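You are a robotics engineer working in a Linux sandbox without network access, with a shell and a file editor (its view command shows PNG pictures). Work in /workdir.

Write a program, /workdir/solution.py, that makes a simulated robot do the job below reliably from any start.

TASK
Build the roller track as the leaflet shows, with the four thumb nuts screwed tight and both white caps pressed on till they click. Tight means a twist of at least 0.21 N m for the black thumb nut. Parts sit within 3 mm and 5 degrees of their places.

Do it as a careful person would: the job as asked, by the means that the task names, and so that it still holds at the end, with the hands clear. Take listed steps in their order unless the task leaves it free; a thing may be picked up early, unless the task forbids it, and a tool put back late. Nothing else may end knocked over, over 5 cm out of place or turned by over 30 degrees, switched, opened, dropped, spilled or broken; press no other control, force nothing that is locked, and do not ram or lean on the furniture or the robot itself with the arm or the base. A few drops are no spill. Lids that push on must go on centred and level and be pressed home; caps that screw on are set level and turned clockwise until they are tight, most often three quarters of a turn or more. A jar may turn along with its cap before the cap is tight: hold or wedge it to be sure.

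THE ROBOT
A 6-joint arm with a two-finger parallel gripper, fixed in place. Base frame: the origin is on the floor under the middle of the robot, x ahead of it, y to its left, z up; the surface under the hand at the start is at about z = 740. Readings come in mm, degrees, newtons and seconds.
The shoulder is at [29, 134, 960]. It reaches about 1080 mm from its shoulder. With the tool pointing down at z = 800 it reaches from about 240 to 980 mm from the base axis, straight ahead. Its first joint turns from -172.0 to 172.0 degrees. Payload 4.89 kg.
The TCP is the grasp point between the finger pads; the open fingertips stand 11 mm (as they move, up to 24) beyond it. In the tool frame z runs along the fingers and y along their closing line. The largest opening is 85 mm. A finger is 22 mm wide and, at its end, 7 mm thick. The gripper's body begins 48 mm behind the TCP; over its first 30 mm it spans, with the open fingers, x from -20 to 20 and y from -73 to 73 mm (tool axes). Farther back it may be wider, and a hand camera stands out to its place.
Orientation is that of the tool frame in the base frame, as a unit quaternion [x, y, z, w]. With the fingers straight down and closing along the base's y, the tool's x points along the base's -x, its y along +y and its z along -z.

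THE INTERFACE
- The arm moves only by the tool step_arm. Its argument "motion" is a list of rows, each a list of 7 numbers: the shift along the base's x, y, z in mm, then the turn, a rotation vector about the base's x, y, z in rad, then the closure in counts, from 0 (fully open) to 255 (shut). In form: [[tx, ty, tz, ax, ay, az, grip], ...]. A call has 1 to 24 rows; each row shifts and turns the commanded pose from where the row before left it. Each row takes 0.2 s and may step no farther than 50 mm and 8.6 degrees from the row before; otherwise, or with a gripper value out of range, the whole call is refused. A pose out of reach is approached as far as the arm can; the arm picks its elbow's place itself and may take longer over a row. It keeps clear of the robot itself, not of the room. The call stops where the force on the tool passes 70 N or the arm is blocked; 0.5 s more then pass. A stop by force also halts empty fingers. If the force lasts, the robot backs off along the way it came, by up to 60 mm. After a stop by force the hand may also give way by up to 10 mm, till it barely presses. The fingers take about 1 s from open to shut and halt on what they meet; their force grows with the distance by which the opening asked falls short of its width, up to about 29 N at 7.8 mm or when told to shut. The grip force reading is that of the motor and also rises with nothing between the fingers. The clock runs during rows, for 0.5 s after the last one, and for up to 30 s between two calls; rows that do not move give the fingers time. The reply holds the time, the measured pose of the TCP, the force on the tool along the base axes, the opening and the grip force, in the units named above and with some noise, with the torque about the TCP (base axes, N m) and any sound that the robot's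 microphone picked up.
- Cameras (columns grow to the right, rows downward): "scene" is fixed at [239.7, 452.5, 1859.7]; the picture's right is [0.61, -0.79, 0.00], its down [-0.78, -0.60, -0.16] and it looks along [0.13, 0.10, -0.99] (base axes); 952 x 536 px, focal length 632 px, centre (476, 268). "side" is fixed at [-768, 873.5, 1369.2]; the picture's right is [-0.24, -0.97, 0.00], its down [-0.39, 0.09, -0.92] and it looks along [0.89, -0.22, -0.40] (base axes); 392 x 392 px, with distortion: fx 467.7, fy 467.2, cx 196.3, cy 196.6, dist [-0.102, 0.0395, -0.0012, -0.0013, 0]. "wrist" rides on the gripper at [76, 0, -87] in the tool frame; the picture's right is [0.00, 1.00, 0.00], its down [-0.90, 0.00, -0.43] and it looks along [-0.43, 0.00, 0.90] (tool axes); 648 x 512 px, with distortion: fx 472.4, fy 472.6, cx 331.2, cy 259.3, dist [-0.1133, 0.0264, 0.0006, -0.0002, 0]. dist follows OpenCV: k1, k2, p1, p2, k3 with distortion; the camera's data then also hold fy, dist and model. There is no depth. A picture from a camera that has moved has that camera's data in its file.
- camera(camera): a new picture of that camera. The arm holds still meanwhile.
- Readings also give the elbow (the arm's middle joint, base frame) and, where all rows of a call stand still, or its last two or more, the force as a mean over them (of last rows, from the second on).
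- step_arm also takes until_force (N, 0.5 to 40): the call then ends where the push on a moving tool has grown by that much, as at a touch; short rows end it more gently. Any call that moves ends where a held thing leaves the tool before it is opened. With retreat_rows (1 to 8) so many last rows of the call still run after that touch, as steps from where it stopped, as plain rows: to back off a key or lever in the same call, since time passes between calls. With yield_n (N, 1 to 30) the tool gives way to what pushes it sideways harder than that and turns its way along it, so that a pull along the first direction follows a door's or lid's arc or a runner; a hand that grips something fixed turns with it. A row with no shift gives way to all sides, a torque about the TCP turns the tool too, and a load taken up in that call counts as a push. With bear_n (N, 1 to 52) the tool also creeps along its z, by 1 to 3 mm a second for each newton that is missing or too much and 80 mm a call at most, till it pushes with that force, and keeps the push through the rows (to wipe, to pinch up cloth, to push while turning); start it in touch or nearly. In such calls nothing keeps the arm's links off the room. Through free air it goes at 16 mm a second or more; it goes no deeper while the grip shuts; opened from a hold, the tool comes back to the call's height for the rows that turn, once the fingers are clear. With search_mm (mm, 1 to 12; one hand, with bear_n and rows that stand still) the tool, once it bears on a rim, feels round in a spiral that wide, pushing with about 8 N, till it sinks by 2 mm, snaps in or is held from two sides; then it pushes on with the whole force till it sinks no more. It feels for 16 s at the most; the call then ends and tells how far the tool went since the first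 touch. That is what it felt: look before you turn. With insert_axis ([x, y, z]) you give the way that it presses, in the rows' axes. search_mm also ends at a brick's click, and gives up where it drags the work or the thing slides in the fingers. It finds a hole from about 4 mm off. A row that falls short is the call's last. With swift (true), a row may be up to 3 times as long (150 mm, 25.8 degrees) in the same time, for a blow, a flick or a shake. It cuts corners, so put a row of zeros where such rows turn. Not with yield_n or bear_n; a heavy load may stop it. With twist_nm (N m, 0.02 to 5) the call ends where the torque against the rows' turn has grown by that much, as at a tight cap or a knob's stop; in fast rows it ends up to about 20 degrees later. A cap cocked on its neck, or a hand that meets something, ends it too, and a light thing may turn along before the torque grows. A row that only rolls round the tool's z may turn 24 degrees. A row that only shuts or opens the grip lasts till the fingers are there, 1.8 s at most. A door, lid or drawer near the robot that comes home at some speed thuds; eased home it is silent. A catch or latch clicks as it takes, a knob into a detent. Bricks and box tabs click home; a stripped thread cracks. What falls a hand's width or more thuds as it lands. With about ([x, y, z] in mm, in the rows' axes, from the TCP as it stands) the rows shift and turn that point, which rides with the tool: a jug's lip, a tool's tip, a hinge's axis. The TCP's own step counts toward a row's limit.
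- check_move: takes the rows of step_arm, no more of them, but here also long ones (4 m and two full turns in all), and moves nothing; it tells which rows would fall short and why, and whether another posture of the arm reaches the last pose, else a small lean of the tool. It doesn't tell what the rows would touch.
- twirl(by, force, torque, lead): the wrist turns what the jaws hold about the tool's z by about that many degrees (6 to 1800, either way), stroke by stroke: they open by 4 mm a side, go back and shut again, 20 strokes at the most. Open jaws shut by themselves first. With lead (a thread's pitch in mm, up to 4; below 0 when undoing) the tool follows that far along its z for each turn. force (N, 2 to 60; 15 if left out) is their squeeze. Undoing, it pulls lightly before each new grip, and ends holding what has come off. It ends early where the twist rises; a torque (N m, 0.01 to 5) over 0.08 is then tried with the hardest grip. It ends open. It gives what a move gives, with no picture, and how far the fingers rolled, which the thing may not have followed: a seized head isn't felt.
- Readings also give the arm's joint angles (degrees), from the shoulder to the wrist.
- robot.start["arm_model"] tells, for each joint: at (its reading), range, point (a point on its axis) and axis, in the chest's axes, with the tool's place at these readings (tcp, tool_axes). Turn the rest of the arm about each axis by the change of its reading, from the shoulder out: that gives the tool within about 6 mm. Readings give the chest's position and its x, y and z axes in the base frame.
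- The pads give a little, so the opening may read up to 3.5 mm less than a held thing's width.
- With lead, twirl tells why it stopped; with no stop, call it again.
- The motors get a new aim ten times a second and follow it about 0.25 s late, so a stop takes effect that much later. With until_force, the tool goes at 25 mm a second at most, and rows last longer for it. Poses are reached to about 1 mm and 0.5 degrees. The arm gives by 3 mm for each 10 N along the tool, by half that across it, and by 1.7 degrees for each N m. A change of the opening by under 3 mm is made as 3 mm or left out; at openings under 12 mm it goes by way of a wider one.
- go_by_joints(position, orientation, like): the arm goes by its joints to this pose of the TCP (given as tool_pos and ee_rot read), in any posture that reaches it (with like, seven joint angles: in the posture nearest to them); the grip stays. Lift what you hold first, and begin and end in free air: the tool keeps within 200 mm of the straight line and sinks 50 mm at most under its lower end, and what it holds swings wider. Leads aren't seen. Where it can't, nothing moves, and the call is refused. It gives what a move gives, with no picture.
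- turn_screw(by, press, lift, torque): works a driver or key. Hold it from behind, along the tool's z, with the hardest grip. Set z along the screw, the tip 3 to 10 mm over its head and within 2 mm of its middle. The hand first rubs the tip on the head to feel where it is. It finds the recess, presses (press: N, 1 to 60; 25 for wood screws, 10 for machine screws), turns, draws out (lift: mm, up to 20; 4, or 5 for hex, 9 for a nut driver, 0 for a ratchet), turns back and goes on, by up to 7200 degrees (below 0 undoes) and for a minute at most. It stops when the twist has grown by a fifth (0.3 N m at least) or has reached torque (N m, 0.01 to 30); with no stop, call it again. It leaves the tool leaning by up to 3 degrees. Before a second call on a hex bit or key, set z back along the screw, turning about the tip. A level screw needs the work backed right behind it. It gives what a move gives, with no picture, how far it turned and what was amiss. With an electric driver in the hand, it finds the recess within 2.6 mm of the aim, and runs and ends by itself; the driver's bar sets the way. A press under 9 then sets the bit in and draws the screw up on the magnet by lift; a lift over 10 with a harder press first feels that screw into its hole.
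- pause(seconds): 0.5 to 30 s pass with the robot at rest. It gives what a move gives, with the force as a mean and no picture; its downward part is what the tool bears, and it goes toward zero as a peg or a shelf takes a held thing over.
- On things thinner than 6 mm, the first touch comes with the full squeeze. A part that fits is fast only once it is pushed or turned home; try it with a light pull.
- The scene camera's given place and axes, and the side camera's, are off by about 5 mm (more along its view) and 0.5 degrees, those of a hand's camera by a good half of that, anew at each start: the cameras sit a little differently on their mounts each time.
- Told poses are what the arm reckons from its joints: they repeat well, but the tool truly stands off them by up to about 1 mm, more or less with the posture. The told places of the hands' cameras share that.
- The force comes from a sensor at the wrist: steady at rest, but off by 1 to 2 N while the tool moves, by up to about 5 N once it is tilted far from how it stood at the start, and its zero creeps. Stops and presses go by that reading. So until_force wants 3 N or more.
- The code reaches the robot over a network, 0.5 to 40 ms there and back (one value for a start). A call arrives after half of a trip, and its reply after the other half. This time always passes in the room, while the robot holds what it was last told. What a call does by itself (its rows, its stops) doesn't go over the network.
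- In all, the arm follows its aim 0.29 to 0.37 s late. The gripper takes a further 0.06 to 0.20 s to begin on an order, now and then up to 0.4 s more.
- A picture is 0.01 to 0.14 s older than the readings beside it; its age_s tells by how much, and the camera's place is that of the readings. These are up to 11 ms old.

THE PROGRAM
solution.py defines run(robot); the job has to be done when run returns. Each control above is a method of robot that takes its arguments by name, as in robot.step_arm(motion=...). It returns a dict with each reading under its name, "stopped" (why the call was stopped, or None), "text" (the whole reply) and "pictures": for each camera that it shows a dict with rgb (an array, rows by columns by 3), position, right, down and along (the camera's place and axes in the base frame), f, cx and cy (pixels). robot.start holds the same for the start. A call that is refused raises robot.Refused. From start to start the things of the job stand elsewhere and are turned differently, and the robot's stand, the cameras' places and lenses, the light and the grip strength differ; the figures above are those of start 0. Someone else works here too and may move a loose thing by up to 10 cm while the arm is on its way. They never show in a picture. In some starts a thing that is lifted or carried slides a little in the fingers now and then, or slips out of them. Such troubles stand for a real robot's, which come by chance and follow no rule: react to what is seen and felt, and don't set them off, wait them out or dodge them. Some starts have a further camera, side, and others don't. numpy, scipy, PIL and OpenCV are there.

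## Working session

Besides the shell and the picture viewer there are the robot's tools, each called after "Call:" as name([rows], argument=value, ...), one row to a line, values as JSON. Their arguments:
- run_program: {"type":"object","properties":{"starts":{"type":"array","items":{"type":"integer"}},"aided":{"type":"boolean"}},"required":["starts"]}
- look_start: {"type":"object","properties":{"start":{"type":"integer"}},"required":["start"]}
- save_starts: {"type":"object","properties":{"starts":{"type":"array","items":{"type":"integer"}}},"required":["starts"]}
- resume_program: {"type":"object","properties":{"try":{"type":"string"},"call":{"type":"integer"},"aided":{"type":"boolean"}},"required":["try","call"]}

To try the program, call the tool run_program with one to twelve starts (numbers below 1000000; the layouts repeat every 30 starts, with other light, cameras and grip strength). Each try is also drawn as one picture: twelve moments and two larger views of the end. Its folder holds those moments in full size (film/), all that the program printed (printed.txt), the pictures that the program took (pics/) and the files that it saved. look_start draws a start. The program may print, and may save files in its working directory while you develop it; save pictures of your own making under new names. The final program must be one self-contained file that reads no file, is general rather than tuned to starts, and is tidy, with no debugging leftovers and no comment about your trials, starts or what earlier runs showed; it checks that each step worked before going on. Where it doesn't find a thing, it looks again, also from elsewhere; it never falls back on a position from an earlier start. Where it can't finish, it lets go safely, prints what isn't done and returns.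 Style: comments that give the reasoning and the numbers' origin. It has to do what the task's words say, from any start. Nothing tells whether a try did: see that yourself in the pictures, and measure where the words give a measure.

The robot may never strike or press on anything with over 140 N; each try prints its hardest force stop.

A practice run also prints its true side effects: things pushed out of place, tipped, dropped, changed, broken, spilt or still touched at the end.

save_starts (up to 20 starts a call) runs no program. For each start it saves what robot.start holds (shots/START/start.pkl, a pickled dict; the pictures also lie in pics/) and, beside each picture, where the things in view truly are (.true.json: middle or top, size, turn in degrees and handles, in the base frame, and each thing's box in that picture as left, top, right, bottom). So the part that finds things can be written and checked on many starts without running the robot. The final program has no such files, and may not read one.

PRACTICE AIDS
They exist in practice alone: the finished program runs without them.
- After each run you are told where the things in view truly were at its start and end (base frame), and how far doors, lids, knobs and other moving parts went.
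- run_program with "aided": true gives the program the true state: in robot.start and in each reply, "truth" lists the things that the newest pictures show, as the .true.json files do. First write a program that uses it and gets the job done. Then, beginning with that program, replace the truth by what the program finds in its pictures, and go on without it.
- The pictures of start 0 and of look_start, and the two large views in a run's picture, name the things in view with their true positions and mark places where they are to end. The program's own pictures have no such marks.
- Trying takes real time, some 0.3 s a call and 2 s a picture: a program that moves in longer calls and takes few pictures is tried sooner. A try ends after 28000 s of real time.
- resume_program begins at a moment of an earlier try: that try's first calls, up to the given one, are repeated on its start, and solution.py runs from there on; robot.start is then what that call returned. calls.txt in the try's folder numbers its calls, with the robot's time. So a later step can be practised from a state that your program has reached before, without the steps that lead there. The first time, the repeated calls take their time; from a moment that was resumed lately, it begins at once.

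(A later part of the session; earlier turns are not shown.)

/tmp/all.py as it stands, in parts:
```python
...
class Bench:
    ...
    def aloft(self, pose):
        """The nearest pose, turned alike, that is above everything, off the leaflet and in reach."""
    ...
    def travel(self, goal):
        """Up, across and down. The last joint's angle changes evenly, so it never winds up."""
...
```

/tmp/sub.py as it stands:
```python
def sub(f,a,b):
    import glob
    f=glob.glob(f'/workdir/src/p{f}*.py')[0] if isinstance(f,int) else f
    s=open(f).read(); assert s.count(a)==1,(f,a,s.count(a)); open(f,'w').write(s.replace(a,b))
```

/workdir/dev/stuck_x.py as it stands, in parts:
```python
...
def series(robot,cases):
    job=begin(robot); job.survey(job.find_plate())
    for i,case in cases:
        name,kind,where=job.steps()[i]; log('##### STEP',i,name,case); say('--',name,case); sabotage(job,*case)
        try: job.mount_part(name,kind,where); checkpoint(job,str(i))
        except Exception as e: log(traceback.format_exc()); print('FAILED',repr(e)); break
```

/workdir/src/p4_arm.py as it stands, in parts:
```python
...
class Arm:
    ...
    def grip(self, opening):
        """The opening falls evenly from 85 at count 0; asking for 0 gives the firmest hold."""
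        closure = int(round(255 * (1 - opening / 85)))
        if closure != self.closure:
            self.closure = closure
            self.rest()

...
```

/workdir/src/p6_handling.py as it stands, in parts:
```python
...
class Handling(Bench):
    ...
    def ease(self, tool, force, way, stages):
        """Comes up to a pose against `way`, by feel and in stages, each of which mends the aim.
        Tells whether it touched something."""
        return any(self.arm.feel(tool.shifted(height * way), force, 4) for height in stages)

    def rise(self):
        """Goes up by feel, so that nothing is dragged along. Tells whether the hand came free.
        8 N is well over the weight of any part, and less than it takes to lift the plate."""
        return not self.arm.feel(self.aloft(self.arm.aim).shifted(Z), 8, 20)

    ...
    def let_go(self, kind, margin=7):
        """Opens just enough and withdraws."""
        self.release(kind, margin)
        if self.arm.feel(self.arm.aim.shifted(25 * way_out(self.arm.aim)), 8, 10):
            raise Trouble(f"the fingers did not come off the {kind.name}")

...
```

View /workdir/runs/045_start12/film.png

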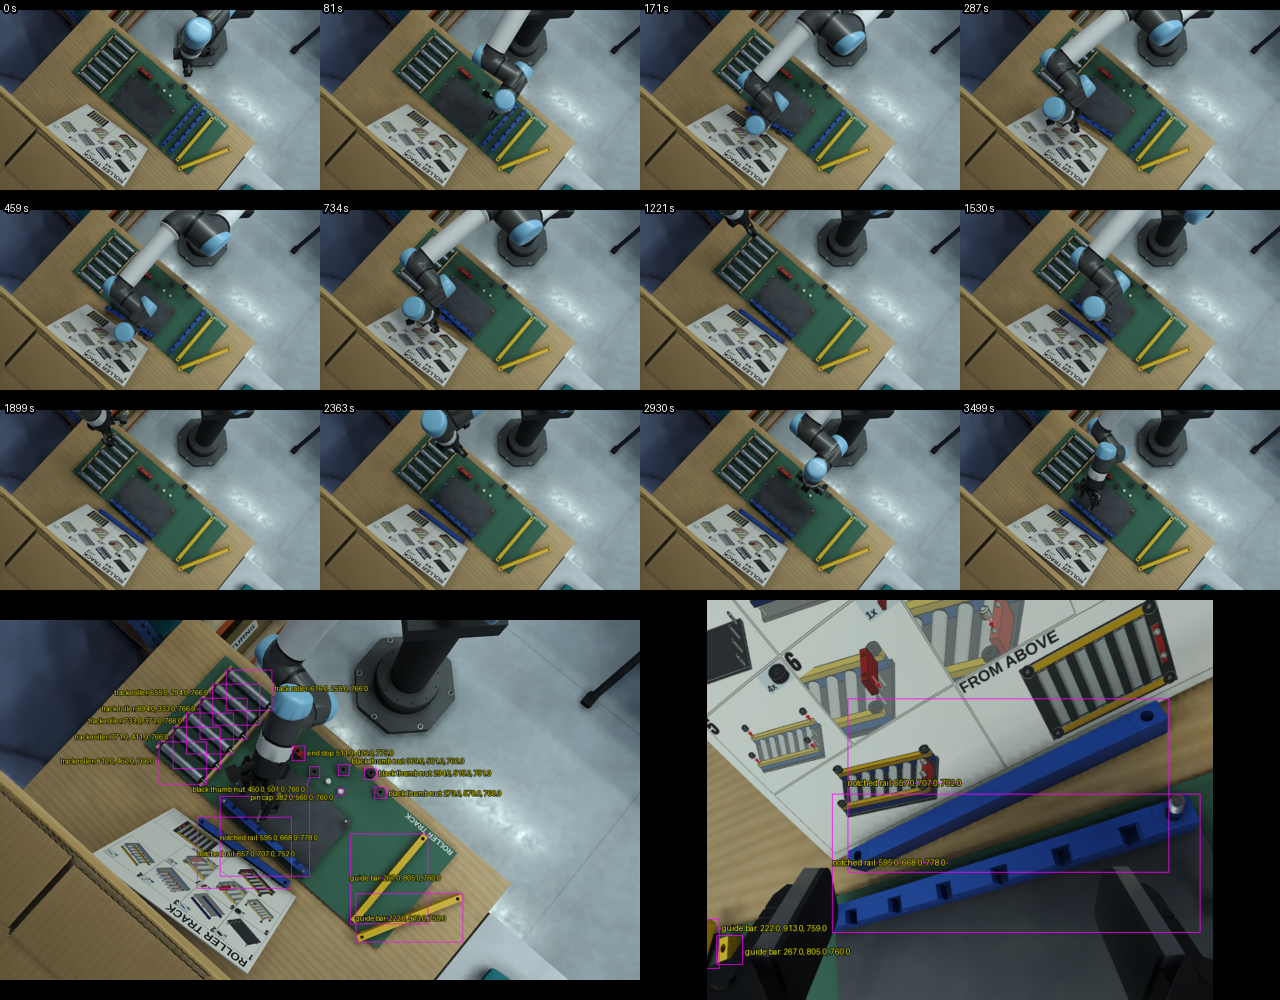

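```bash
cd /workdir; grep -v "^  File\|^    \(job\|raise\|try\)" runs/045_start6/log.txt | tail -12 | cut -c1-200; grep -v "^  File\|^    \(job\|raise\|try\)" runs/045_start9/log.txt | tail -10 | cut -c1-200; grep "< occupant\|< inspect\|^!!!\|< press\|went since" runs/045_start9/log.txt | cut -c1-210 | head -30
```

```text
   #480 t1160/1123 4 {'until_force': 6} at [-47.1  87.2  40.6] F [-0.4 -0.4 -0.9] T [ 0.09 -0.06  0.  ] op 34.4/0 
   #481 t1162/1123 3 {'until_force': 6} at [-47.5  89.2  32.2] F [-1.1 -0.4  0. ] T [ 0.03 -0.16 -0.03] op 34.4/0 
   #482 t1163/1125 2  at [-47.6  89.2  33.9] F [-0.6  0.2  1. ] T [-0.13 -0.06 -0.01] op 20.0/35 
   #483 t1164/1128 4 {'until_force': 8} at [-47.   89.5  36.5] F [-1.4  4.9 -0.3] T [-0.25 -0.32 -0.08] op 20.0/36 stopped in row 1: FORCE
! take: the rail is caught on something
! restage: the rail is caught on something
! settle: the rail is caught on something
!!! far rail: the rail is caught on something
Traceback (most recent call last):
util.Trouble: the far rail could not be fitted

   #958 t2434/2519 2  at [41.5 83.4 50.8] F [-0.2  1.4  0.6] T [-0.18  0.04 -0.04] op 20.0/20 
   #959 t2435/2521 4 {'until_force': 8} at [41.5 83.3 51.8] F [-0.4  6.2  1.8] T [-0.31 -0.25  0.  ] op 19.5/20 stopped in row 1: FORCE
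! take: the rail is caught on something
! restage: the rail is caught on something
! settle: the rail is caught on something
!!! far rail: the rail is caught on something
Traceback (most recent call last):
util.Trouble: the far rail could not be fitted

!!! -- far rail (-7, 10, -1)
< inspect [50.3s] True [-219.99  -55.39   -1.38] [-0.1  -0.21 89.97]
< occupant [15.2s] [ 0.78 87.27 48.86] [  8.11   0.14 178.92]
   #74 t192/275 3 {'bear_n': 12, 'search_mm': 2} at [-117.7   79.5   26.4] F [-0.2 -0.8  6.8] T [-0.01 -0.09 -0.02] op 0.0/15 the tool went since the first touch: [-1.6, 0.7, -69.2] | stopped in row 3: it sank 
< press [39.0s] -21.271988848717115
< occupant [15.6s] [ 0.93 99.39 12.29] [ -0.34   5.05 173.97]
!!! far rail: the rail is caught on something
< occupant [21.4s] [  0.53 103.5   12.5 ] [ -0.39   5.11 172.24]
< occupant [19.6s] [  0.46 103.26  12.41] [ -0.44   5.15 172.24]
!!! far rail: the fingers did not get round the rail
< occupant [14.1s] [  0.43 103.09  12.45] [ -0.35   5.21 172.44]
< occupant [17.6s] [  0.46 102.9   12.71] [ -0.42   4.88 172.45]
!!! far rail: the rail is caught on something
< occupant [20.5s] [ -0.29 105.75  12.59] [ -0.54   5.13 172.06]
< occupant [16.7s] [ -0.28 105.74  12.57] [ -0.53   5.03 172.07]
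!!! far rail: the fingers did not get round the rail
< occupant [18.6s] [ -0.19 105.72  12.3 ] [ -0.47   4.8  172.04]
< occupant [18.7s] [ -0.27 105.78  12.06] [ -0.45   5.17 172.02]
!!! far rail: the rail is caught on something
< occupant [17.0s] None
< inspect [36.1s] True [-274.91  -55.16   -1.29] [  0.31  -0.22 -90.03]
!!! far rail: the part has slipped out of the fingers
< occupant [10.2s] None
< inspect [36.3s] True [-279.51  -55.36   -1.38] [  0.1   -0.01 -89.97]
< occupant [15.9s] [-1.95 85.89 32.11] [   6.54    3.52 -179.28]
   #345 t808/952 3 {'bear_n': 12, 'search_mm': 2} at [112.1  77.3  71. ] F [-1.4 -1.4  8.6] T [ 0.09 -0.02  0.03] op 0.0/10 the tool went since the first touch: [-3.9, -2.2, -5.3]
< press [57.2s] 23.327850996003804
< occupant [15.6s] [-1.79 85.71 31.74] [   5.82    6.59 -179.26]
   #363 t862/1032 3 {'bear_n': 12, 'search_mm': 2} at [112.2  80.5  71.3] F [-0.4  0.   8.3] T [ 0.03 -0.06  0.  ] op 0.0/16 the tool went since the first touch: [-2.1, 0.3, -4.3]
< press [57.6s] 23.627851136113122
```

```bash
cd /workdir; grep -m1 -A9 "> press" runs/045_start9/log.txt | cut -c1-260; echo; grep -m1 -B22 "> press" runs/045_start9/log.txt | grep -v "op 8[45]" | cut -c1-200; echo; grep -A8 "> press" runs/045_start9/log.txt | sed -n 11,20p | cut -c1-260;  echo; for s in 2 8 5 12; do grep "< press\|> restage\|#####" runs/045_start$s/log.txt | tr '\n' ' ' | cut -c1-600; echo; done
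```

```text
> press  12 
   #70 t172/239 10  at [-115.3   83.2   95.5] F [-0.8  0.   0.7] T [ 0.01 -0.07 -0.01] op 85.3/0 
   #71 t174/242 2  at [-115.7   83.1   96.1] F [-1.  -0.5  1.2] T [-0.01 -0.15 -0.03] op 0.0/14 
   #72 t175/245 18 {'until_force': 4} at [-115.6   83.    96.1] F [-1.1 -0.4  1. ] T [ 0.02 -0.12 -0.02] op 0.0/14 stopped in row 3: FORCE
   #73 t177/249 9 {'bear_n': 6.0} at [-116.    80.5   95.6] F [-0.   1.6  4.7] T [-0.01 -0.16 -0.03] op 0.0/14 
   #74 t192/275 3 {'bear_n': 12, 'search_mm': 2} at [-117.7   79.5   26.4] F [-0.2 -0.8  6.8] T [-0.01 -0.09 -0.02] op 0.0/15 the tool went since the first touch: [-1.6, 0.7, -69.2] | stopped in row 3: it sank and bears again, or is held from two sides; the co
   #75 t194/277 5  at [-117.4   79.4   56. ] F [-0.9 -0.6  0.2] T [ 0.06 -0.09 -0.05] op 0.0/14 
< press [39.0s] -21.271988848717115
> occupant rail 
   #76 t195/277 3  at [-117.8   80.   108.6] F [-1.1 -0.6  0.2] T [ 0.07 -0.17 -0.05] op 0.0/14 

   #55 t140/213 10 {'until_force': 3.5} at [ 0.9 83.3 75.7] F [-0.5 -0.8  1.1] T [-0.01 -0.04  0.05] op 17.9/19 stopped in row 10: FORCE
> let_go rail 10
   #56 t141/215 2  at [ 0.8 83.4 75.7] F [-0.1 -0.2  0. ] T [0.   0.   0.01] op 27.6/0 
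   #57 t143/216 3 {'until_force': 8} at [ 0.6 80.  99.9] F [-0.2 -0.4  0. ] T [ 0.03 -0.03 -0.01] op 27.6/0 
> settle rail 
> occupant rail 
   #58 t144/216 2  at [  0.4  80.  104. ] F [ 0.1  0.1 -0.1] T [-0.02  0.02 -0.01] op 27.6/0 
  fit[occupant] rail 0.92 [ 0.78 87.27 48.86] [  8.11   0.14 178.92] 
    TRUE-est (own axes) [-0.5  0.2 -0.7] {'yaw': -46.0, 'tilt': 5, 'foot_top_z': [788.0, 840.0]}
  fit[occupant] rail 0.92 [ 0.78 87.27 48.86] [  8.11   0.14 178.92] 
    TRUE-est (own axes) [-0.5  0.2 -0.7] {'yaw': -46.0, 'tilt': 5, 'foot_top_z': [788.0, 840.0]}
< occupant [15.2s] [ 0.78 87.27 48.86] [  8.11   0.14 178.92]
> follow_plate
  fit[glance] base plate 0.95 [-0.17 -0.35  0.  ] [-0.   -0.   -0.05] d=[-0.17 -0.35  0.  ] [-0.   -0.   -0.05]
< follow_plate [6.5s] [0. 0. 0.] [0. 0. 0.]
> press  12 

> press  12 
   #341 t785/899 10  at [114.   81.5  85.6] F [-0.2  0.1  0.5] T [ 0.08 -0.04  0.01] op 85.3/0 
   #342 t787/900 2  at [113.4  81.8  86.1] F [-0.2 -0.3  0.4] T [ 0.03 -0.01  0.01] op 0.0/16 
   #343 t789/902 14 {'until_force': 4} at [113.2  82.   76.8] F [-0.6  0.3  1.2] T [-0.06 -0.11  0.01] op 0.0/16 stopped in row 6: FORCE
   #344 t792/907 9 {'bear_n': 6.0} at [113.2  82.   76.3] F [-2.1 -3.6  5.4] T [-0.1  -0.08 -0.02] op 0.0/16 
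   #345 t808/952 3 {'bear_n': 12, 'search_mm': 2} at [112.1  77.3  71. ] F [-1.4 -1.4  8.6] T [ 0.09 -0.02  0.03] op 0.0/10 the tool went since the first touch: [-3.9, -2.2, -5.3]
   #346 t810/954 5  at [112.5  75.7  95.3] F [-0.6  0.1 -0.3] T [-0.05 -0.06  0.  ] op 0.0/16 
< press [57.2s] 23.327850996003804
> occupant rail 
--

##### STEP 0 far rail (16, 26, 1) > restage rail ##### STEP 1 near rail (30, 18, -1) > restage rail ##### STEP 8 far guide bar (-16, 10, -1) > restage guide bar ##### STEP 9 near guide bar (7, 10, 1) ##### STEP 14 end stop (7, 10, -1) 

##### STEP 0 far rail (-16, 10, -1) > restage rail ##### STEP 1 near rail (16, 18, -1) > restage rail ##### STEP 8 far guide bar (-7, 10, -1) < press [67.3s] -0.0009303402298428409 ##### STEP 9 near guide bar (-16, 10, 1) > restage guide bar ##### STEP 14 end stop (16, 10, 1) > restage end stop 

##### STEP 0 far rail (-7, 10, 1) < press [50.3s] -0.19984664193248136 ##### STEP 1 near rail (-7, 10, 1) < press [43.0s] 46.700153358067496 < press [19.6s] -0.19984664193248136 ##### STEP 8 far guide bar (-16, 18, 1) > restage guide bar ##### STEP 9 near guide bar (16, 18, -1) > restage guide bar ##### STEP 14 end stop (-30, 26, 1) 

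##### STEP 0 far rail (30, 10, 1) > restage rail > restage rail > restage rail > restage rail < press [58.5s] 23.299367155178743 < press [59.6s] 23.69936715517872 < press [56.4s] 23.599367155178697 < press [51.9s] 23.69936715517872 > restage rail > restage rail ##### STEP 1 near rail (16, 10, 1) 
```

```bash
cd /workdir; cat > /tmp/e41.py <<'EOF'
import sys; sys.path.insert(0,'/tmp')
from sub import sub
sub(7, '''        self.travel(self.aloft(tool))
        arm.grip(0)
''', '''        arm.grip(0)
        self.travel(self.aloft(tool))
''')
sub(7, '''            if pose is None:
                break
            height''', '''            if pose is None:
                self.lost = part
                break
            height''')
sub(6, '''        if not self.rise():
            self.failed.append(tool)
''', '''        if not (self.rise() or self.rise()):        # a block that binds on a post often comes at the second pull
            self.failed.append(tool)
''')
sub(6, '''                self.ease(tool, 4, Z, (12, 0))
            self.let_go(part.kind)
''', '''                self.ease(tool, 4, Z, (12, 0))
            self.lost = part
            self.let_go(part.kind)
''')
sub(5, '''# a part that fell, with the place under the hand at the time''', '''# a part that fell or was left, with the place where it should lie''')
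EOF
python3 /tmp/e41.py; cat > solution.py <<'EOF'
import sys; sys.path.insert(0,'/workdir/dev')
from stuck_x import *
def run(robot):
    rng=np.random.default_rng(int(abs(np.sum(robot.start['pictures']['scene']['position']))*10))
    series(robot,[(i,(int(rng.choice([-8,-6,-5,5,6,8])),int(rng.choice([10,18])),int(rng.choice([-1,1])))) for i in (0,1,8,9)])
EOF
```

```text
(no output)
```

Call:
run_program(starts=[6,9,1,12,11,20], aided=true)

```text
start 6: the program ran to its end; ended at 1028 s after 473 calls; force stops 0; side effects: none; picture: runs/046_start6/film.png
truly, at the start (base frame, mm): notched rail middle [412.0, 794.0, 764.0], turned -135.0 degrees; guide bar middle [332.0, 861.0, 760.0], turned -140.0 degrees; notched rail middle [373.0, 833.0, 764.0], turned 45.0 degrees; guide bar middle [278.0, 983.0, 748.0], turned 45.0 degrees; track roller middle [687.0, 326.0, 766.0], turned 45.0 degrees; track roller middle [726.0, 365.0, 766.0], turned 45.0 degrees; track roller middle [764.0, 404.0, 766.0], turned 45.0 degrees; track roller middle [803.0, 443.0, 766.0], turned 45.0 degrees; track roller middle [842.0, 482.0, 766.0], turned 45.0 degrees; track roller middle [881.0, 520.0, 766.0], turned 45.0 degrees; end stop middle [582.0, 497.0, 775.0], turned 45.0 degrees; black thumb nut middle [433.0, 585.0, 760.0], turned -114.0 degrees; black thumb nut middle [487.0, 483.0, 760.0], turned -151.0 degrees; black thumb nut middle [556.0, 451.0, 760.0], turned -37.0 degrees; black thumb nut middle [349.0, 653.0, 760.0], turned 166.0 degrees; pin cap middle [433.0, 663.0, 760.0], turned 158.0 degrees
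truly, at the end (base frame, mm): notched rail middle [667.0, 737.0, 778.0], turned -45.0 degrees; guide bar middle [666.0, 738.0, 798.0], turned 135.0 degrees; notched rail middle [548.0, 617.0, 778.0], turned 135.0 degrees; guide bar middle [546.0, 618.0, 798.0], turned -45.0 degrees; track roller middle [687.0, 326.0, 766.0], turned 45.0 degrees; track roller middle [726.0, 365.0, 766.0], turned 45.0 degrees; track roller middle [764.0, 404.0, 766.0], turned 45.0 degrees; track roller middle [803.0, 443.0, 766.0], turned 45.0 degrees; track roller middle [842.0, 482.0, 766.0], turned 45.0 degrees; track roller middle [881.0, 520.0, 766.0], turned 45.0 degrees; end stop middle [582.0, 497.0, 775.0], turned 45.0 degrees; black thumb nut middle [433.0, 585.0, 760.0], turned -114.0 degrees; black thumb nut middle [487.0, 483.0, 760.0], turned -151.0 degrees; black thumb nut middle [556.0, 451.0, 760.0], turned -37.0 degrees; black thumb nut middle [349.0, 653.0, 760.0], turned 166.0 degrees; pin cap middle [433.0, 663.0, 760.0], turned 158.0 degrees
-- far rail (-6, 10, -1)
far rail: the rail did not find the posts
-- near rail (6, 18, -1)
near rail: the rail did not find the posts
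-- far guide bar (-5, 10, -1)
far guide bar: the guide bar did not find the posts
-- near guide bar (5, 18, 1)
near guide bar: the guide bar did not find the posts

start 9: the program ran to its end; ended at 1058 s after 502 calls; force stops 0; side effects: none; picture: runs/046_start9/film.png
truly, at the start (base frame, mm): notched rail middle [483.0, 723.0, 764.0], turned -135.0 degrees; guide bar middle [342.0, 874.0, 760.0], turned -135.0 degrees; notched rail middle [444.0, 762.0, 764.0], turned 45.0 degrees; guide bar middle [442.0, 852.0, 760.0], turned 39.0 degrees; track roller middle [757.0, 255.0, 766.0], turned 45.0 degrees; track roller middle [796.0, 294.0, 766.0], turned 45.0 degrees; track roller middle [835.0, 333.0, 766.0], turned 45.0 degrees; track roller middle [874.0, 372.0, 766.0], turned 45.0 degrees; track roller middle [913.0, 411.0, 766.0], turned 45.0 degrees; track roller middle [952.0, 450.0, 766.0], turned 45.0 degrees; end stop middle [653.0, 426.0, 775.0], turned 45.0 degrees; black thumb nut middle [482.0, 587.0, 760.0], turned 87.0 degrees; black thumb nut middle [494.0, 453.0, 755.0], turned 137.0 degrees; black thumb nut middle [518.0, 434.0, 753.0], turned 138.0 degrees; black thumb nut middle [565.0, 513.0, 760.0], turned -1.0 degrees; pin cap middle [586.0, 436.0, 760.0], turned 50.0 degrees
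truly, at the end (base frame, mm): notched rail middle [751.0, 699.0, 777.0], turned -51.0 degrees; guide bar middle [342.0, 874.0, 760.0], turned -135.0 degrees; notched rail middle [444.0, 762.0, 764.0], turned 45.0 degrees; guide bar middle [442.0, 852.0, 760.0], turned 39.0 degrees; track roller middle [757.0, 255.0, 766.0], turned 45.0 degrees; track roller middle [796.0, 294.0, 766.0], turned 45.0 degrees; track roller middle [835.0, 333.0, 766.0], turned 45.0 degrees; track roller middle [874.0, 372.0, 766.0], turned 45.0 degrees; track roller middle [913.0, 411.0, 766.0], turned 45.0 degrees; track roller middle [952.0, 450.0, 766.0], turned 45.0 degrees; end stop middle [653.0, 426.0, 775.0], turned 45.0 degrees; black thumb nut middle [482.0, 587.0, 760.0], turned 88.0 degrees; black thumb nut middle [494.0, 453.0, 755.0], turned 137.0 degrees; black thumb nut middle [518.0, 434.0, 753.0], turned 138.0 degrees; black thumb nut middle [565.0, 513.0, 760.0], turned -1.0 degrees; pin cap middle [586.0, 436.0, 760.0], turned 50.0 degrees
-- far rail (-5, 10, -1)
far rail: the rail is caught on something
far rail: the rail is caught on something
far rail: the rail is caught on something
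far rail: the rail is caught on something
far rail: the rail is caught on something
far rail: the fingers did not get round the rail
far rail: the rail is caught on something
far rail: the fingers did not get round the rail
far rail: the rail is caught on something
far rail: the rail is caught on something
far rail: the rail is caught on something
far rail: the fingers did not get round the rail
FAILED Trouble('the far rail could not be fitted')

start 1: the program ran to its end; ended at 3703 s after 1481 calls; force stops 0; side effects: none; picture: runs/046_start1/film.png
truly, at the start (base frame, mm): notched rail middle [448.0, 759.0, 764.0], turned -135.0 degrees; guide bar middle [373.0, 840.0, 760.0], turned 45.0 degrees; notched rail middle [443.0, 836.0, 764.0], turned -139.0 degrees; guide bar middle [254.0, 906.0, 756.0], turned -117.0 degrees; track roller middle [722.0, 291.0, 766.0], turned 45.0 degrees; track roller middle [761.0, 330.0, 766.0], turned 45.0 degrees; track roller middle [800.0, 368.0, 766.0], turned 45.0 degrees; track roller middle [839.0, 407.0, 766.0], turned 45.0 degrees; track roller middle [878.0, 446.0, 766.0], turned 45.0 degrees; track roller middle [916.0, 485.0, 766.0], turned 45.0 degrees; end stop middle [617.0, 462.0, 775.0], turned 45.0 degrees; black thumb nut middle [354.0, 599.0, 753.0], turned -76.0 degrees; black thumb nut middle [463.0, 623.0, 760.0], turned 96.0 degrees; black thumb nut middle [459.0, 528.0, 760.0], turned 13.0 degrees; black thumb nut middle [531.0, 487.0, 760.0], turned 120.0 degrees; pin cap middle [619.0, 389.0, 760.0], turned 32.0 degrees
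truly, at the end (base frame, mm): notched rail middle [752.0, 747.0, 749.0], turned -44.0 degrees; guide bar middle [373.0, 840.0, 760.0], turned 45.0 degrees; notched rail middle [706.0, 702.0, 778.0], turned -46.0 degrees; guide bar middle [254.0, 906.0, 756.0], turned -117.0 degrees; track roller middle [722.0, 291.0, 766.0], turned 45.0 degrees; track roller middle [761.0, 329.0, 766.0], turned 45.0 degrees; track roller middle [800.0, 368.0, 766.0], turned 45.0 degrees; track roller middle [839.0, 407.0, 766.0], turned 45.0 degrees; track roller middle [878.0, 446.0, 766.0], turned 45.0 degrees; track roller middle [916.0, 485.0, 766.0], turned 45.0 degrees; end stop middle [617.0, 462.0, 775.0], turned 45.0 degrees; black thumb nut middle [354.0, 599.0, 753.0], turned -77.0 degrees; black thumb nut middle [463.0, 623.0, 760.0], turned 96.0 degrees; black thumb nut middle [459.0, 528.0, 760.0], turned 13.0 degrees; black thumb nut middle [531.0, 487.0, 760.0], turned 120.0 degrees; pin cap middle [619.0, 389.0, 760.0], turned 32.0 degrees
-- far rail (5, 18, 1)
far rail: the rail is caught on something
far rail: the rail is caught on something
far rail: the rail is caught on something
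far rail: the rail is caught on something
far rail: the rail is caught on something
far rail: the rail is caught on something
-- near rail (-6, 18, -1)
near rail: there is no rail that can be taken
near rail: there is no rail that can be taken
near rail: there is no rail that can be taken
near rail: there is no rail that can be taken
near rail: there is no rail that can be taken
near rail: there is no rail that can be taken
near rail: there is no rail that can be taken
near rail: there is no rail that can be taken
near rail: there is no rail that can be taken
near rail: there is no rail that can be taken
near rail: there is no rail that can be taken
near rail: there is no rail that can be taken
FAILED Trouble('the near rail could not be fitted')

start 12: the program ran to its end; ended at 552 s after 222 calls; force stops 0; side effects: none; picture: runs/046_start12/film.png
truly, at the start (base frame, mm): notched rail middle [342.0, 723.0, 764.0], turned -135.0 degrees; guide bar middle [267.0, 805.0, 760.0], turned 45.0 degrees; notched rail middle [303.0, 762.0, 764.0], turned 45.0 degrees; guide bar middle [223.0, 912.0, 759.0], turned 16.0 degrees; track roller middle [616.0, 255.0, 766.0], turned 45.0 degrees; track roller middle [655.0, 294.0, 766.0], turned 45.0 degrees; track roller middle [694.0, 333.0, 766.0], turned 45.0 degrees; track roller middle [733.0, 372.0, 766.0], turned 45.0 degrees; track roller middle [771.0, 411.0, 766.0], turned 45.0 degrees; track roller middle [810.0, 450.0, 766.0], turned 45.0 degrees; end stop middle [511.0, 426.0, 775.0], turned 45.0 degrees; black thumb nut middle [273.0, 570.0, 760.0], turned 107.0 degrees; black thumb nut middle [295.0, 515.0, 751.0], turned 142.0 degrees; black thumb nut middle [369.0, 501.0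, 760.0], turned 95.0 degrees; black thumb nut middle [450.0, 501.0, 760.0], turned -81.0 degrees; pin cap middle [382.0, 560.0, 760.0], turned 57.0 degrees
truly, at the end (base frame, mm): notched rail middle [596.0, 667.0, 778.0], turned -45.0 degrees; guide bar middle [596.0, 667.0, 798.0], turned -45.0 degrees; notched rail middle [475.0, 547.0, 778.0], turned 135.0 degrees; guide bar middle [476.0, 546.0, 798.0], turned -45.0 degrees; track roller middle [616.0, 255.0, 766.0], turned 45.0 degrees; track roller middle [655.0, 294.0, 766.0], turned 45.0 degrees; track roller middle [694.0, 333.0, 766.0], turned 45.0 degrees; track roller middle [733.0, 372.0, 766.0], turned 45.0 degrees; track roller middle [771.0, 411.0, 766.0], turned 45.0 degrees; track roller middle [810.0, 450.0, 766.0], turned 45.0 degrees; end stop middle [511.0, 426.0, 775.0], turned 45.0 degrees; black thumb nut middle [273.0, 570.0, 760.0], turned 107.0 degrees; black thumb nut middle [295.0, 515.0, 751.0], turned 142.0 degrees; black thumb nut middle [369.0, 501.0, 760.0], turned 95.0 degrees; black thumb nut middle [450.0, 501.0, 760.0], turned -81.0 degrees; pin cap middle [382.0, 560.0, 760.0], turned 57.0 degrees
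-- far rail (8, 10, 1)
-- near rail (6, 10, 1)
-- far guide bar (-5, 18, 1)
-- near guide bar (-6, 10, 1)

start 11: the program ran to its end; ended at 819 s after 335 calls; force stops 0; side effects: none; picture: runs/046_start11/film.png
truly, at the start (base frame, mm): notched rail middle [377.0, 759.0, 764.0], turned -135.0 degrees; guide bar middle [303.0, 840.0, 760.0], turned 45.0 degrees; notched rail middle [338.0, 798.0, 764.0], turned 45.0 degrees; guide bar middle [285.0, 962.0, 760.0], turned 23.0 degrees; track roller middle [651.0, 291.0, 766.0], turned 45.0 degrees; track roller middle [690.0, 330.0, 766.0], turned 45.0 degrees; track roller middle [729.0, 368.0, 766.0], turned 45.0 degrees; track roller middle [768.0, 407.0, 766.0], turned 45.0 degrees; track roller middle [807.0, 446.0, 766.0], turned 45.0 degrees; track roller middle [846.0, 485.0, 766.0], turned 45.0 degrees; end stop middle [518.0, 395.0, 775.0], turned 124.0 degrees; black thumb nut middle [425.0, 479.0, 760.0], turned -112.0 degrees; black thumb nut middle [405.0, 562.0, 760.0], turned 74.0 degrees; black thumb nut middle [288.0, 594.0, 754.0], turned 180.0 degrees; black thumb nut middle [580.0, 387.0, 760.0], turned 134.0 degrees; pin cap middle [504.0, 438.0, 760.0], turned -131.0 degrees
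truly, at the end (base frame, mm): notched rail middle [632.0, 703.0, 778.0], turned -45.0 degrees; guide bar middle [632.0, 702.0, 798.0], turned -45.0 degrees; notched rail middle [512.0, 582.0, 778.0], turned 135.0 degrees; guide bar middle [511.0, 582.0, 798.0], turned -45.0 degrees; track roller middle [651.0, 291.0, 766.0], turned 45.0 degrees; track roller middle [690.0, 330.0, 766.0], turned 45.0 degrees; track roller middle [729.0, 368.0, 766.0], turned 45.0 degrees; track roller middle [768.0, 407.0, 766.0], turned 45.0 degrees; track roller middle [807.0, 446.0, 766.0], turned 45.0 degrees; track roller middle [846.0, 485.0, 766.0], turned 45.0 degrees; end stop middle [518.0, 395.0, 775.0], turned 125.0 degrees; black thumb nut middle [425.0, 479.0, 760.0], turned -112.0 degrees; black thumb nut middle [405.0, 562.0, 760.0], turned 74.0 degrees; black thumb nut middle [288.0, 595.0, 754.0], turned -178.0 degrees; black thumb nut middle [580.0, 388.0, 760.0], turned 134.0 degrees; pin cap middle [504.0, 438.0, 760.0], turned -131.0 degrees
-- far rail (-5, 18, -1)
far rail: the rail is not down in its place
-- near rail (-6, 10, -1)
-- far guide bar (8, 10, -1)
-- near guide bar (5, 10, 1)
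near guide bar: the guide bar did not find the posts

start 20: the program ran to its end; ended at 647 s after 254 calls; force stops 0; side effects: none; picture: runs/046_start20/film.png
truly, at the start (base frame, mm): notched rail middle [412.0, 723.0, 764.0], turned -135.0 degrees; guide bar middle [338.0, 805.0, 760.0], turned 45.0 degrees; notched rail middle [373.0, 762.0, 764.0], turned 45.0 degrees; guide bar middle [247.0, 849.0, 760.0], turned 44.0 degrees; track roller middle [687.0, 255.0, 766.0], turned 45.0 degrees; track roller middle [726.0, 294.0, 766.0], turned 45.0 degrees; track roller middle [764.0, 333.0, 766.0], turned 45.0 degrees; track roller middle [803.0, 372.0, 766.0], turned 45.0 degrees; track roller middle [842.0, 411.0, 766.0], turned 45.0 degrees; track roller middle [881.0, 450.0, 766.0], turned 45.0 degrees; end stop middle [582.0, 426.0, 775.0], turned 45.0 degrees; black thumb nut middle [416.0, 522.0, 760.0], turned -22.0 degrees; black thumb nut middle [366.0, 561.0, 760.0], turned -119.0 degrees; black thumb nut middle [475.0, 540.0, 760.0], turned -45.0 degrees; black thumb nut middle [689.0, 421.0, 760.0], turned 134.0 degrees; pin cap middle [548.0, 356.0, 760.0], turned 117.0 degrees
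truly, at the end (base frame, mm): notched rail middle [667.0, 667.0, 778.0], turned -45.0 degrees; guide bar middle [667.0, 668.0, 798.0], turned -45.0 degrees; notched rail middle [547.0, 547.0, 778.0], turned 135.0 degrees; guide bar middle [547.0, 547.0, 798.0], turned -45.0 degrees; track roller middle [687.0, 255.0, 766.0], turned 45.0 degrees; track roller middle [726.0, 294.0, 766.0], turned 45.0 degrees; track roller middle [764.0, 333.0, 766.0], turned 45.0 degrees; track roller middle [803.0, 372.0, 766.0], turned 45.0 degrees; track roller middle [842.0, 411.0, 766.0], turned 45.0 degrees; track roller middle [881.0, 450.0, 766.0], turned 45.0 degrees; end stop middle [582.0, 427.0, 775.0], turned 45.0 degrees; black thumb nut middle [416.0, 522.0, 760.0], turned -22.0 degrees; black thumb nut middle [366.0, 561.0, 760.0], turned -119.0 degrees; black thumb nut middle [475.0, 540.0, 760.0], turned -45.0 degrees; black thumb nut middle [689.0, 421.0, 760.0], turned 134.0 degrees; pin cap middle [548.0, 356.0, 760.0], turned 117.0 degrees
-- far rail (8, 18, -1)
-- near rail (6, 18, -1)
-- far guide bar (-5, 18, 1)
-- near guide bar (-5, 10, 1)
```

```bash
cd /workdir; cp /tmp/final_038.py solution.py; for s in 9 1 11; do echo == $s; sed -n '/> peck/,$p' runs/046_start$s/log.txt | grep -v "op 8[45]\|TRUE\|glance\|fit\[" | cut -c1-240 | head -42 | grep -v "^> occ\|follow_pl"; done; grep "< press" runs/046_start{12,20,11,6}/log.txt
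```

```text
== 9
> peck 
   #50 t136/256 2  at [-0.8 83.2 81.7] F [-0.6 -0.1 -1.1] T [ 0.   -0.08 -0.01] op 17.9/20 
   #51 t138/258 10 {'until_force': 3.5} at [-0.2 83.  72.6] F [ 0.1  0.  -1.3] T [ 0.   -0.06  0.03] op 17.9/20 stopped in row 9: FORCE
> let_go rail 10
   #52 t140/260 2  at [-0.8 83.1 73.4] F [-0.4 -0.3 -0.1] T [ 0.03 -0.07 -0.01] op 27.6/0 
   #53 t141/261 3 {'until_force': 8} at [-1.1 79.2 97.8] F [-0.1  0.1 -0.2] T [-0.01 -0.   -0.02] op 27.6/0 
> settle rail 
   #54 t142/261 2  at [ -0.9  78.9 105.3] F [-0.6  0.1  0.3] T [-0.02 -0.11 -0.02] op 27.6/0 
< occupant [14.8s] [ 0.65 86.68 48.61] [  7.91   2.53 179.15]
> press  12 
   #66 t170/281 2  at [  -1.  -105.5  189.3] F [-0.2  0.5  0.3] T [-0.13  0.01  0.  ] op 0.0/16 
   #67 t173/282 10  at [-115.8   83.1  108.2] F [-0.9 -0.1  0.8] T [ 0.07 -0.11 -0.03] op 0.0/16 
   #68 t175/283 22 {'until_force': 4} at [-115.4   83.2   96.4] F [-0.8 -0.1  1.5] T [ 0.01 -0.13 -0.01] op 0.0/16 stopped in row 7: FORCE
   #69 t177/286 9 {'bear_n': 6.0} at [-115.8   81.1   95.9] F [0.1 0.8 5.9] T [ 0.08 -0.13 -0.02] op 0.0/16 
   #70 t192/301 3 {'bear_n': 12, 'search_mm': 2} at [-115.4   80.4   26.3] F [-0.2 -0.8  6.8] T [-0.01 -0.08 -0.01] op 0.0/15 the tool went since the first touch: [-0.3, -0.6, -69.7] | stopped in row 3: it sank and bears again, or is held f
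   #71 t194/302 5  at [-115.4   80.2   55.9] F [-1.  -0.2  0. ] T [ 0.01 -0.16 -0.04] op 0.0/16 
< press [21.6s] -21.372019754582993
   #72 t195/302 3  at [-115.2   80.4  108.5] F [-0.9 -0.5  0. ] T [ 0.07 -0.13 -0.04] op 0.0/16 
< occupant [12.4s] [ 0.14 99.32 12.05] [ -0.34   5.16 174.03]
> restage rail
> plan rail  30 2.2
< plan [1.9s] tool [-0.63 93.18 31.51] tilt 18 roll 87 pitch 0 grasp [ 0.    0.   20.43] margin 16
> take rail   16
   #86 t227/325 2  at [-3.1 78.8 74.3] F [-0.5 -0.4  0.3] T [ 0.01 -0.08 -0.01] op 34.3/0 
   #87 t229/326 7 {'until_force': 6} at [-1.5 87.7 50.5] F [-0.5  0.1  0.2] T [-0.02 -0.06  0.  ] op 34.3/0 
   #88 t230/326 3 {'until_force': 6} at [-0.6 90.5 38.7] F [-0.9  0.2  0.4] T [-0.06 -0.13 -0.03] op 34.3/0 
   #89 t231/327 2 {'until_force': 6} at [-0.7 93.2 31.7] F [-1.3 -0.6 -0.1] T [ 0.06 -0.16 -0.04] op 34.3/0 
   #90 t233/328 2  at [-0.9 93.  33.4] F [-0.9 -0.6  1.9] T [-0.03 -0.08 -0.02] op 20.8/19 
   #91 t235/331 4 {'until_force': 8} at [ 0.1 92.6 45.3] F [ 0.8  0.3 -2.7] T [-0.29 -0.28 -0.01] op 20.8/20 stopped in row 2: FORCE
   #92 t236/332 4 {'until_force': 8} at [-0.  92.1 45.7] F [ 1.7 -0.1 -3. ] T [-0.3  -0.18  0.02] op 20.3/20 stopped in row 1: FORCE
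! take: the rail is caught on something
! restage: the rail is caught on something
! settle: the rail is caught on something
!!! far rail: the rail is caught on something
> recover
   #93 t237/334 2  at [-0.  92.  45.6] F [ 1.9 -0.2 -2.4] T [-0.35 -0.24  0.03] op 20.8/20 
== 1
> peck 
   #50 t133/233 2  at [ 0.1 83.2 82.4] F [-0.3 -0.  -0.9] T [-0.02 -0.05  0.  ] op 18.0/27 
   #51 t135/236 10 {'until_force': 3.5} at [ 0.2 83.3 75.8] F [-0.4  0.1 -0.6] T [-0.04 -0.04  0.01] op 18.0/27 stopped in row 8: FORCE
   #52 t136/237 2  at [ 0.7 83.2 82.7] F [-0.4  0.4 -1.1] T [-0.06 -0.06 -0.02] op 18.0/27 
   #53 t137/237 2  at [ 0.1 84.5 82.5] F [-0.5 -0.6 -1. ] T [ 0.08 -0.06 -0.01] op 18.0/26 
   #54 t138/239 10 {'until_force': 3.5} at [-0.2 84.3 79.5] F [-0.1 -0.4  0.1] T [0.01 0.16 0.04] op 18.0/27 stopped in row 6: FORCE
   #55 t140/240 2  at [-0.3 84.3 82.1] F [-0.5  0.4 -1.3] T [-0.06 -0.08 -0.02] op 18.0/27 
   #56 t140/241 2  at [ 0.4 81.4 82.7] F [-0.5  0.5 -1.4] T [-0.08 -0.06 -0.01] op 18.0/27 
   #57 t143/243 10 {'until_force': 3.5} at [ 0.3 81.5 74.9] F [ 0.1 -0.3 -0.7] T [ 0.04 -0.01 -0.02] op 18.0/27 stopped in row 8: FORCE
   #58 t144/244 2  at [ 0.6 81.6 83.4] F [ 0.4 -0.5 -0.9] T [ 0.06  0.06 -0.01] op 18.0/27 
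   #59 t145/244 2  at [ 1.1 83.1 82.9] F [ 0.1 -0.3 -1.1] T [0.01 0.01 0.03] op 18.0/26 
   #60 t146/246 10 {'until_force': 3.5} at [ 0.9 83.1 78.1] F [-1.3 -0.6 -0.2] T [0.06 0.2  0.04] op 18.0/27 stopped in row 6: FORCE
   #61 t147/247 2  at [ 1.6 83.5 81.4] F [-0.1  0.1 -1.2] T [-0.04 -0.03  0.01] op 18.0/27 
   #62 t148/248 2  at [-1.5 82.9 82.2] F [-0.1 -0.  -0.9] T [-0.01 -0.06  0.  ] op 18.0/27 
   #63 t151/250 10 {'until_force': 3.5} at [-1.3 82.9 73.3] F [ 0.3  0.1 -1.1] T [-0.02  0.04  0.02] op 18.0/26 stopped in row 9: FORCE
> let_go rail 10
   #64 t152/251 2  at [-1.3 82.8 73.4] F [ 0.2  0.5 -0.3] T [-0.11  0.01  0.01] op 28.5/0 
   #65 t154/252 3 {'until_force': 8} at [-0.8 79.4 98.5] F [ 0.  -0.3 -0.2] T [ 0.04  0.   -0.02] op 28.5/0 
> settle rail 
   #66 t155/253 2  at [ -1.4  78.  106.3] F [-0.8  0.3 -0.7] T [-0.03 -0.13 -0.01] op 28.5/0 
< occupant [17.1s] [-0.95 86.41 48.28] [   7.77   -0.07 -179.26]
> press  12 
   #79 t191/275 2  at [  -0.2 -105.   191.3] F [0.7 0.7 0.3] T [-0.13  0.08  0.01] op 0.0/22 
   #80 t194/276 10  at [115.4  82.2 107.3] F [ 0.  -0.1  1. ] T [ 0.06 -0.08 -0.02] op 0.0/22 
   #81 t195/277 22 {'until_force': 4} at [115.3  82.3  95.8] F [-0.3 -0.   0.6] T [-0.04 -0.03  0.  ] op 0.0/22 stopped in row 6: FORCE
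   #82 t198/280 9 {'bear_n': 6.0} at [115.8  80.8  95.8] F [-2.8  1.3  6. ] T [-0.06  0.02  0.01] op 0.0/22 
   #83 t213/294 3 {'bear_n': 12, 'search_mm': 2} at [113.7  81.2  26. ] F [-0.5 -0.5  7. ] T [-0.05  0.06  0.04] op 0.0/22 the tool went since the first touch: [-1.3, 1.9, -69.6] | stopped in row 3: it sank and bears again, or is held from 
   #84 t214/296 5  at [113.4  81.   55.7] F [ 0.2 -0.   0.5] T [-0.01  0.01  0.  ] op 0.0/22 
< press [21.8s] -21.671810527519938
   #85 t215/296 3  at [113.4  81.2 107.4] F [0.4 0.1 0.2] T [-0.02  0.05  0.02] op 0.0/22 
< occupant [15.5s] [ -0.6  100.55  12.28] [  -0.36   -5.02 -173.5 ]
> restage rail
> plan rail  30 2.2
< plan [1.0s] tool [ 0.24 94.4  31.74] tilt 18 roll 78 pitch 0 grasp [ 0.    0.   20.43] margin 16
> take rail   16
   #100 t256/320 2  at [ 2.1 80.1 75. ] F [0.3 0.1 1. ] T [-0.    0.03  0.03] op 34.0/0 
== 11
runs/046_start12/log.txt:< press [32.2s] -0.4008574040736903
runs/046_start12/log.txt:< press [31.1s] -0.4008574040736903
runs/046_start12/log.txt:< press [44.0s] -0.10085740407373578
runs/046_start12/log.txt:< press [14.4s] -0.4008574040736903
runs/046_start20/log.txt:< press [28.7s] 46.4996149897853
runs/046_start20/log.txt:< press [33.3s] 0.014340845423703286
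runs/046_start20/log.txt:< press [16.5s] -0.2003850102147453
runs/046_start20/log.txt:< press [31.6s] 23.058500471152
runs/046_start20/log.txt:< press [42.2s] 0.2585004711519332
runs/046_start20/log.txt:< press [15.9s] -0.2003850102147453
runs/046_start11/log.txt:< press [21.2s] -18.667936672815813
runs/046_start11/log.txt:< press [12.0s] 0.09963825170098062
runs/046_start11/log.txt:< press [43.3s] 0.21436410733940647
```

```bash
cd /workdir && ls && cmp solution.py /tmp/final_038.py && echo same && wc -l src/* solution.py && cat build
```

```text
F
L
__pycache__
build
dev
pics
runs
shots
solution.py
src
start0
same
   127 src/p1_geometry.py
   155 src/p2_kit.py
   218 src/p3_vision.py
   147 src/p4_arm.py
   379 src/p5_bench.py
   322 src/p6_handling.py
   312 src/p7_job.py
  1637 solution.py
  3297 total
#!/bin/bash
# ./build final|dev : writes solution.py
cd /workdir
if [ "$1" = final ]; then cat src/p*.py > solution.py; else cp dev/driver.py solution.py; fi
python -m py_compile solution.py && awk 'length>120{print FILENAME": "FNR": too long"}' src/p*.py; wc -l solution.py
```

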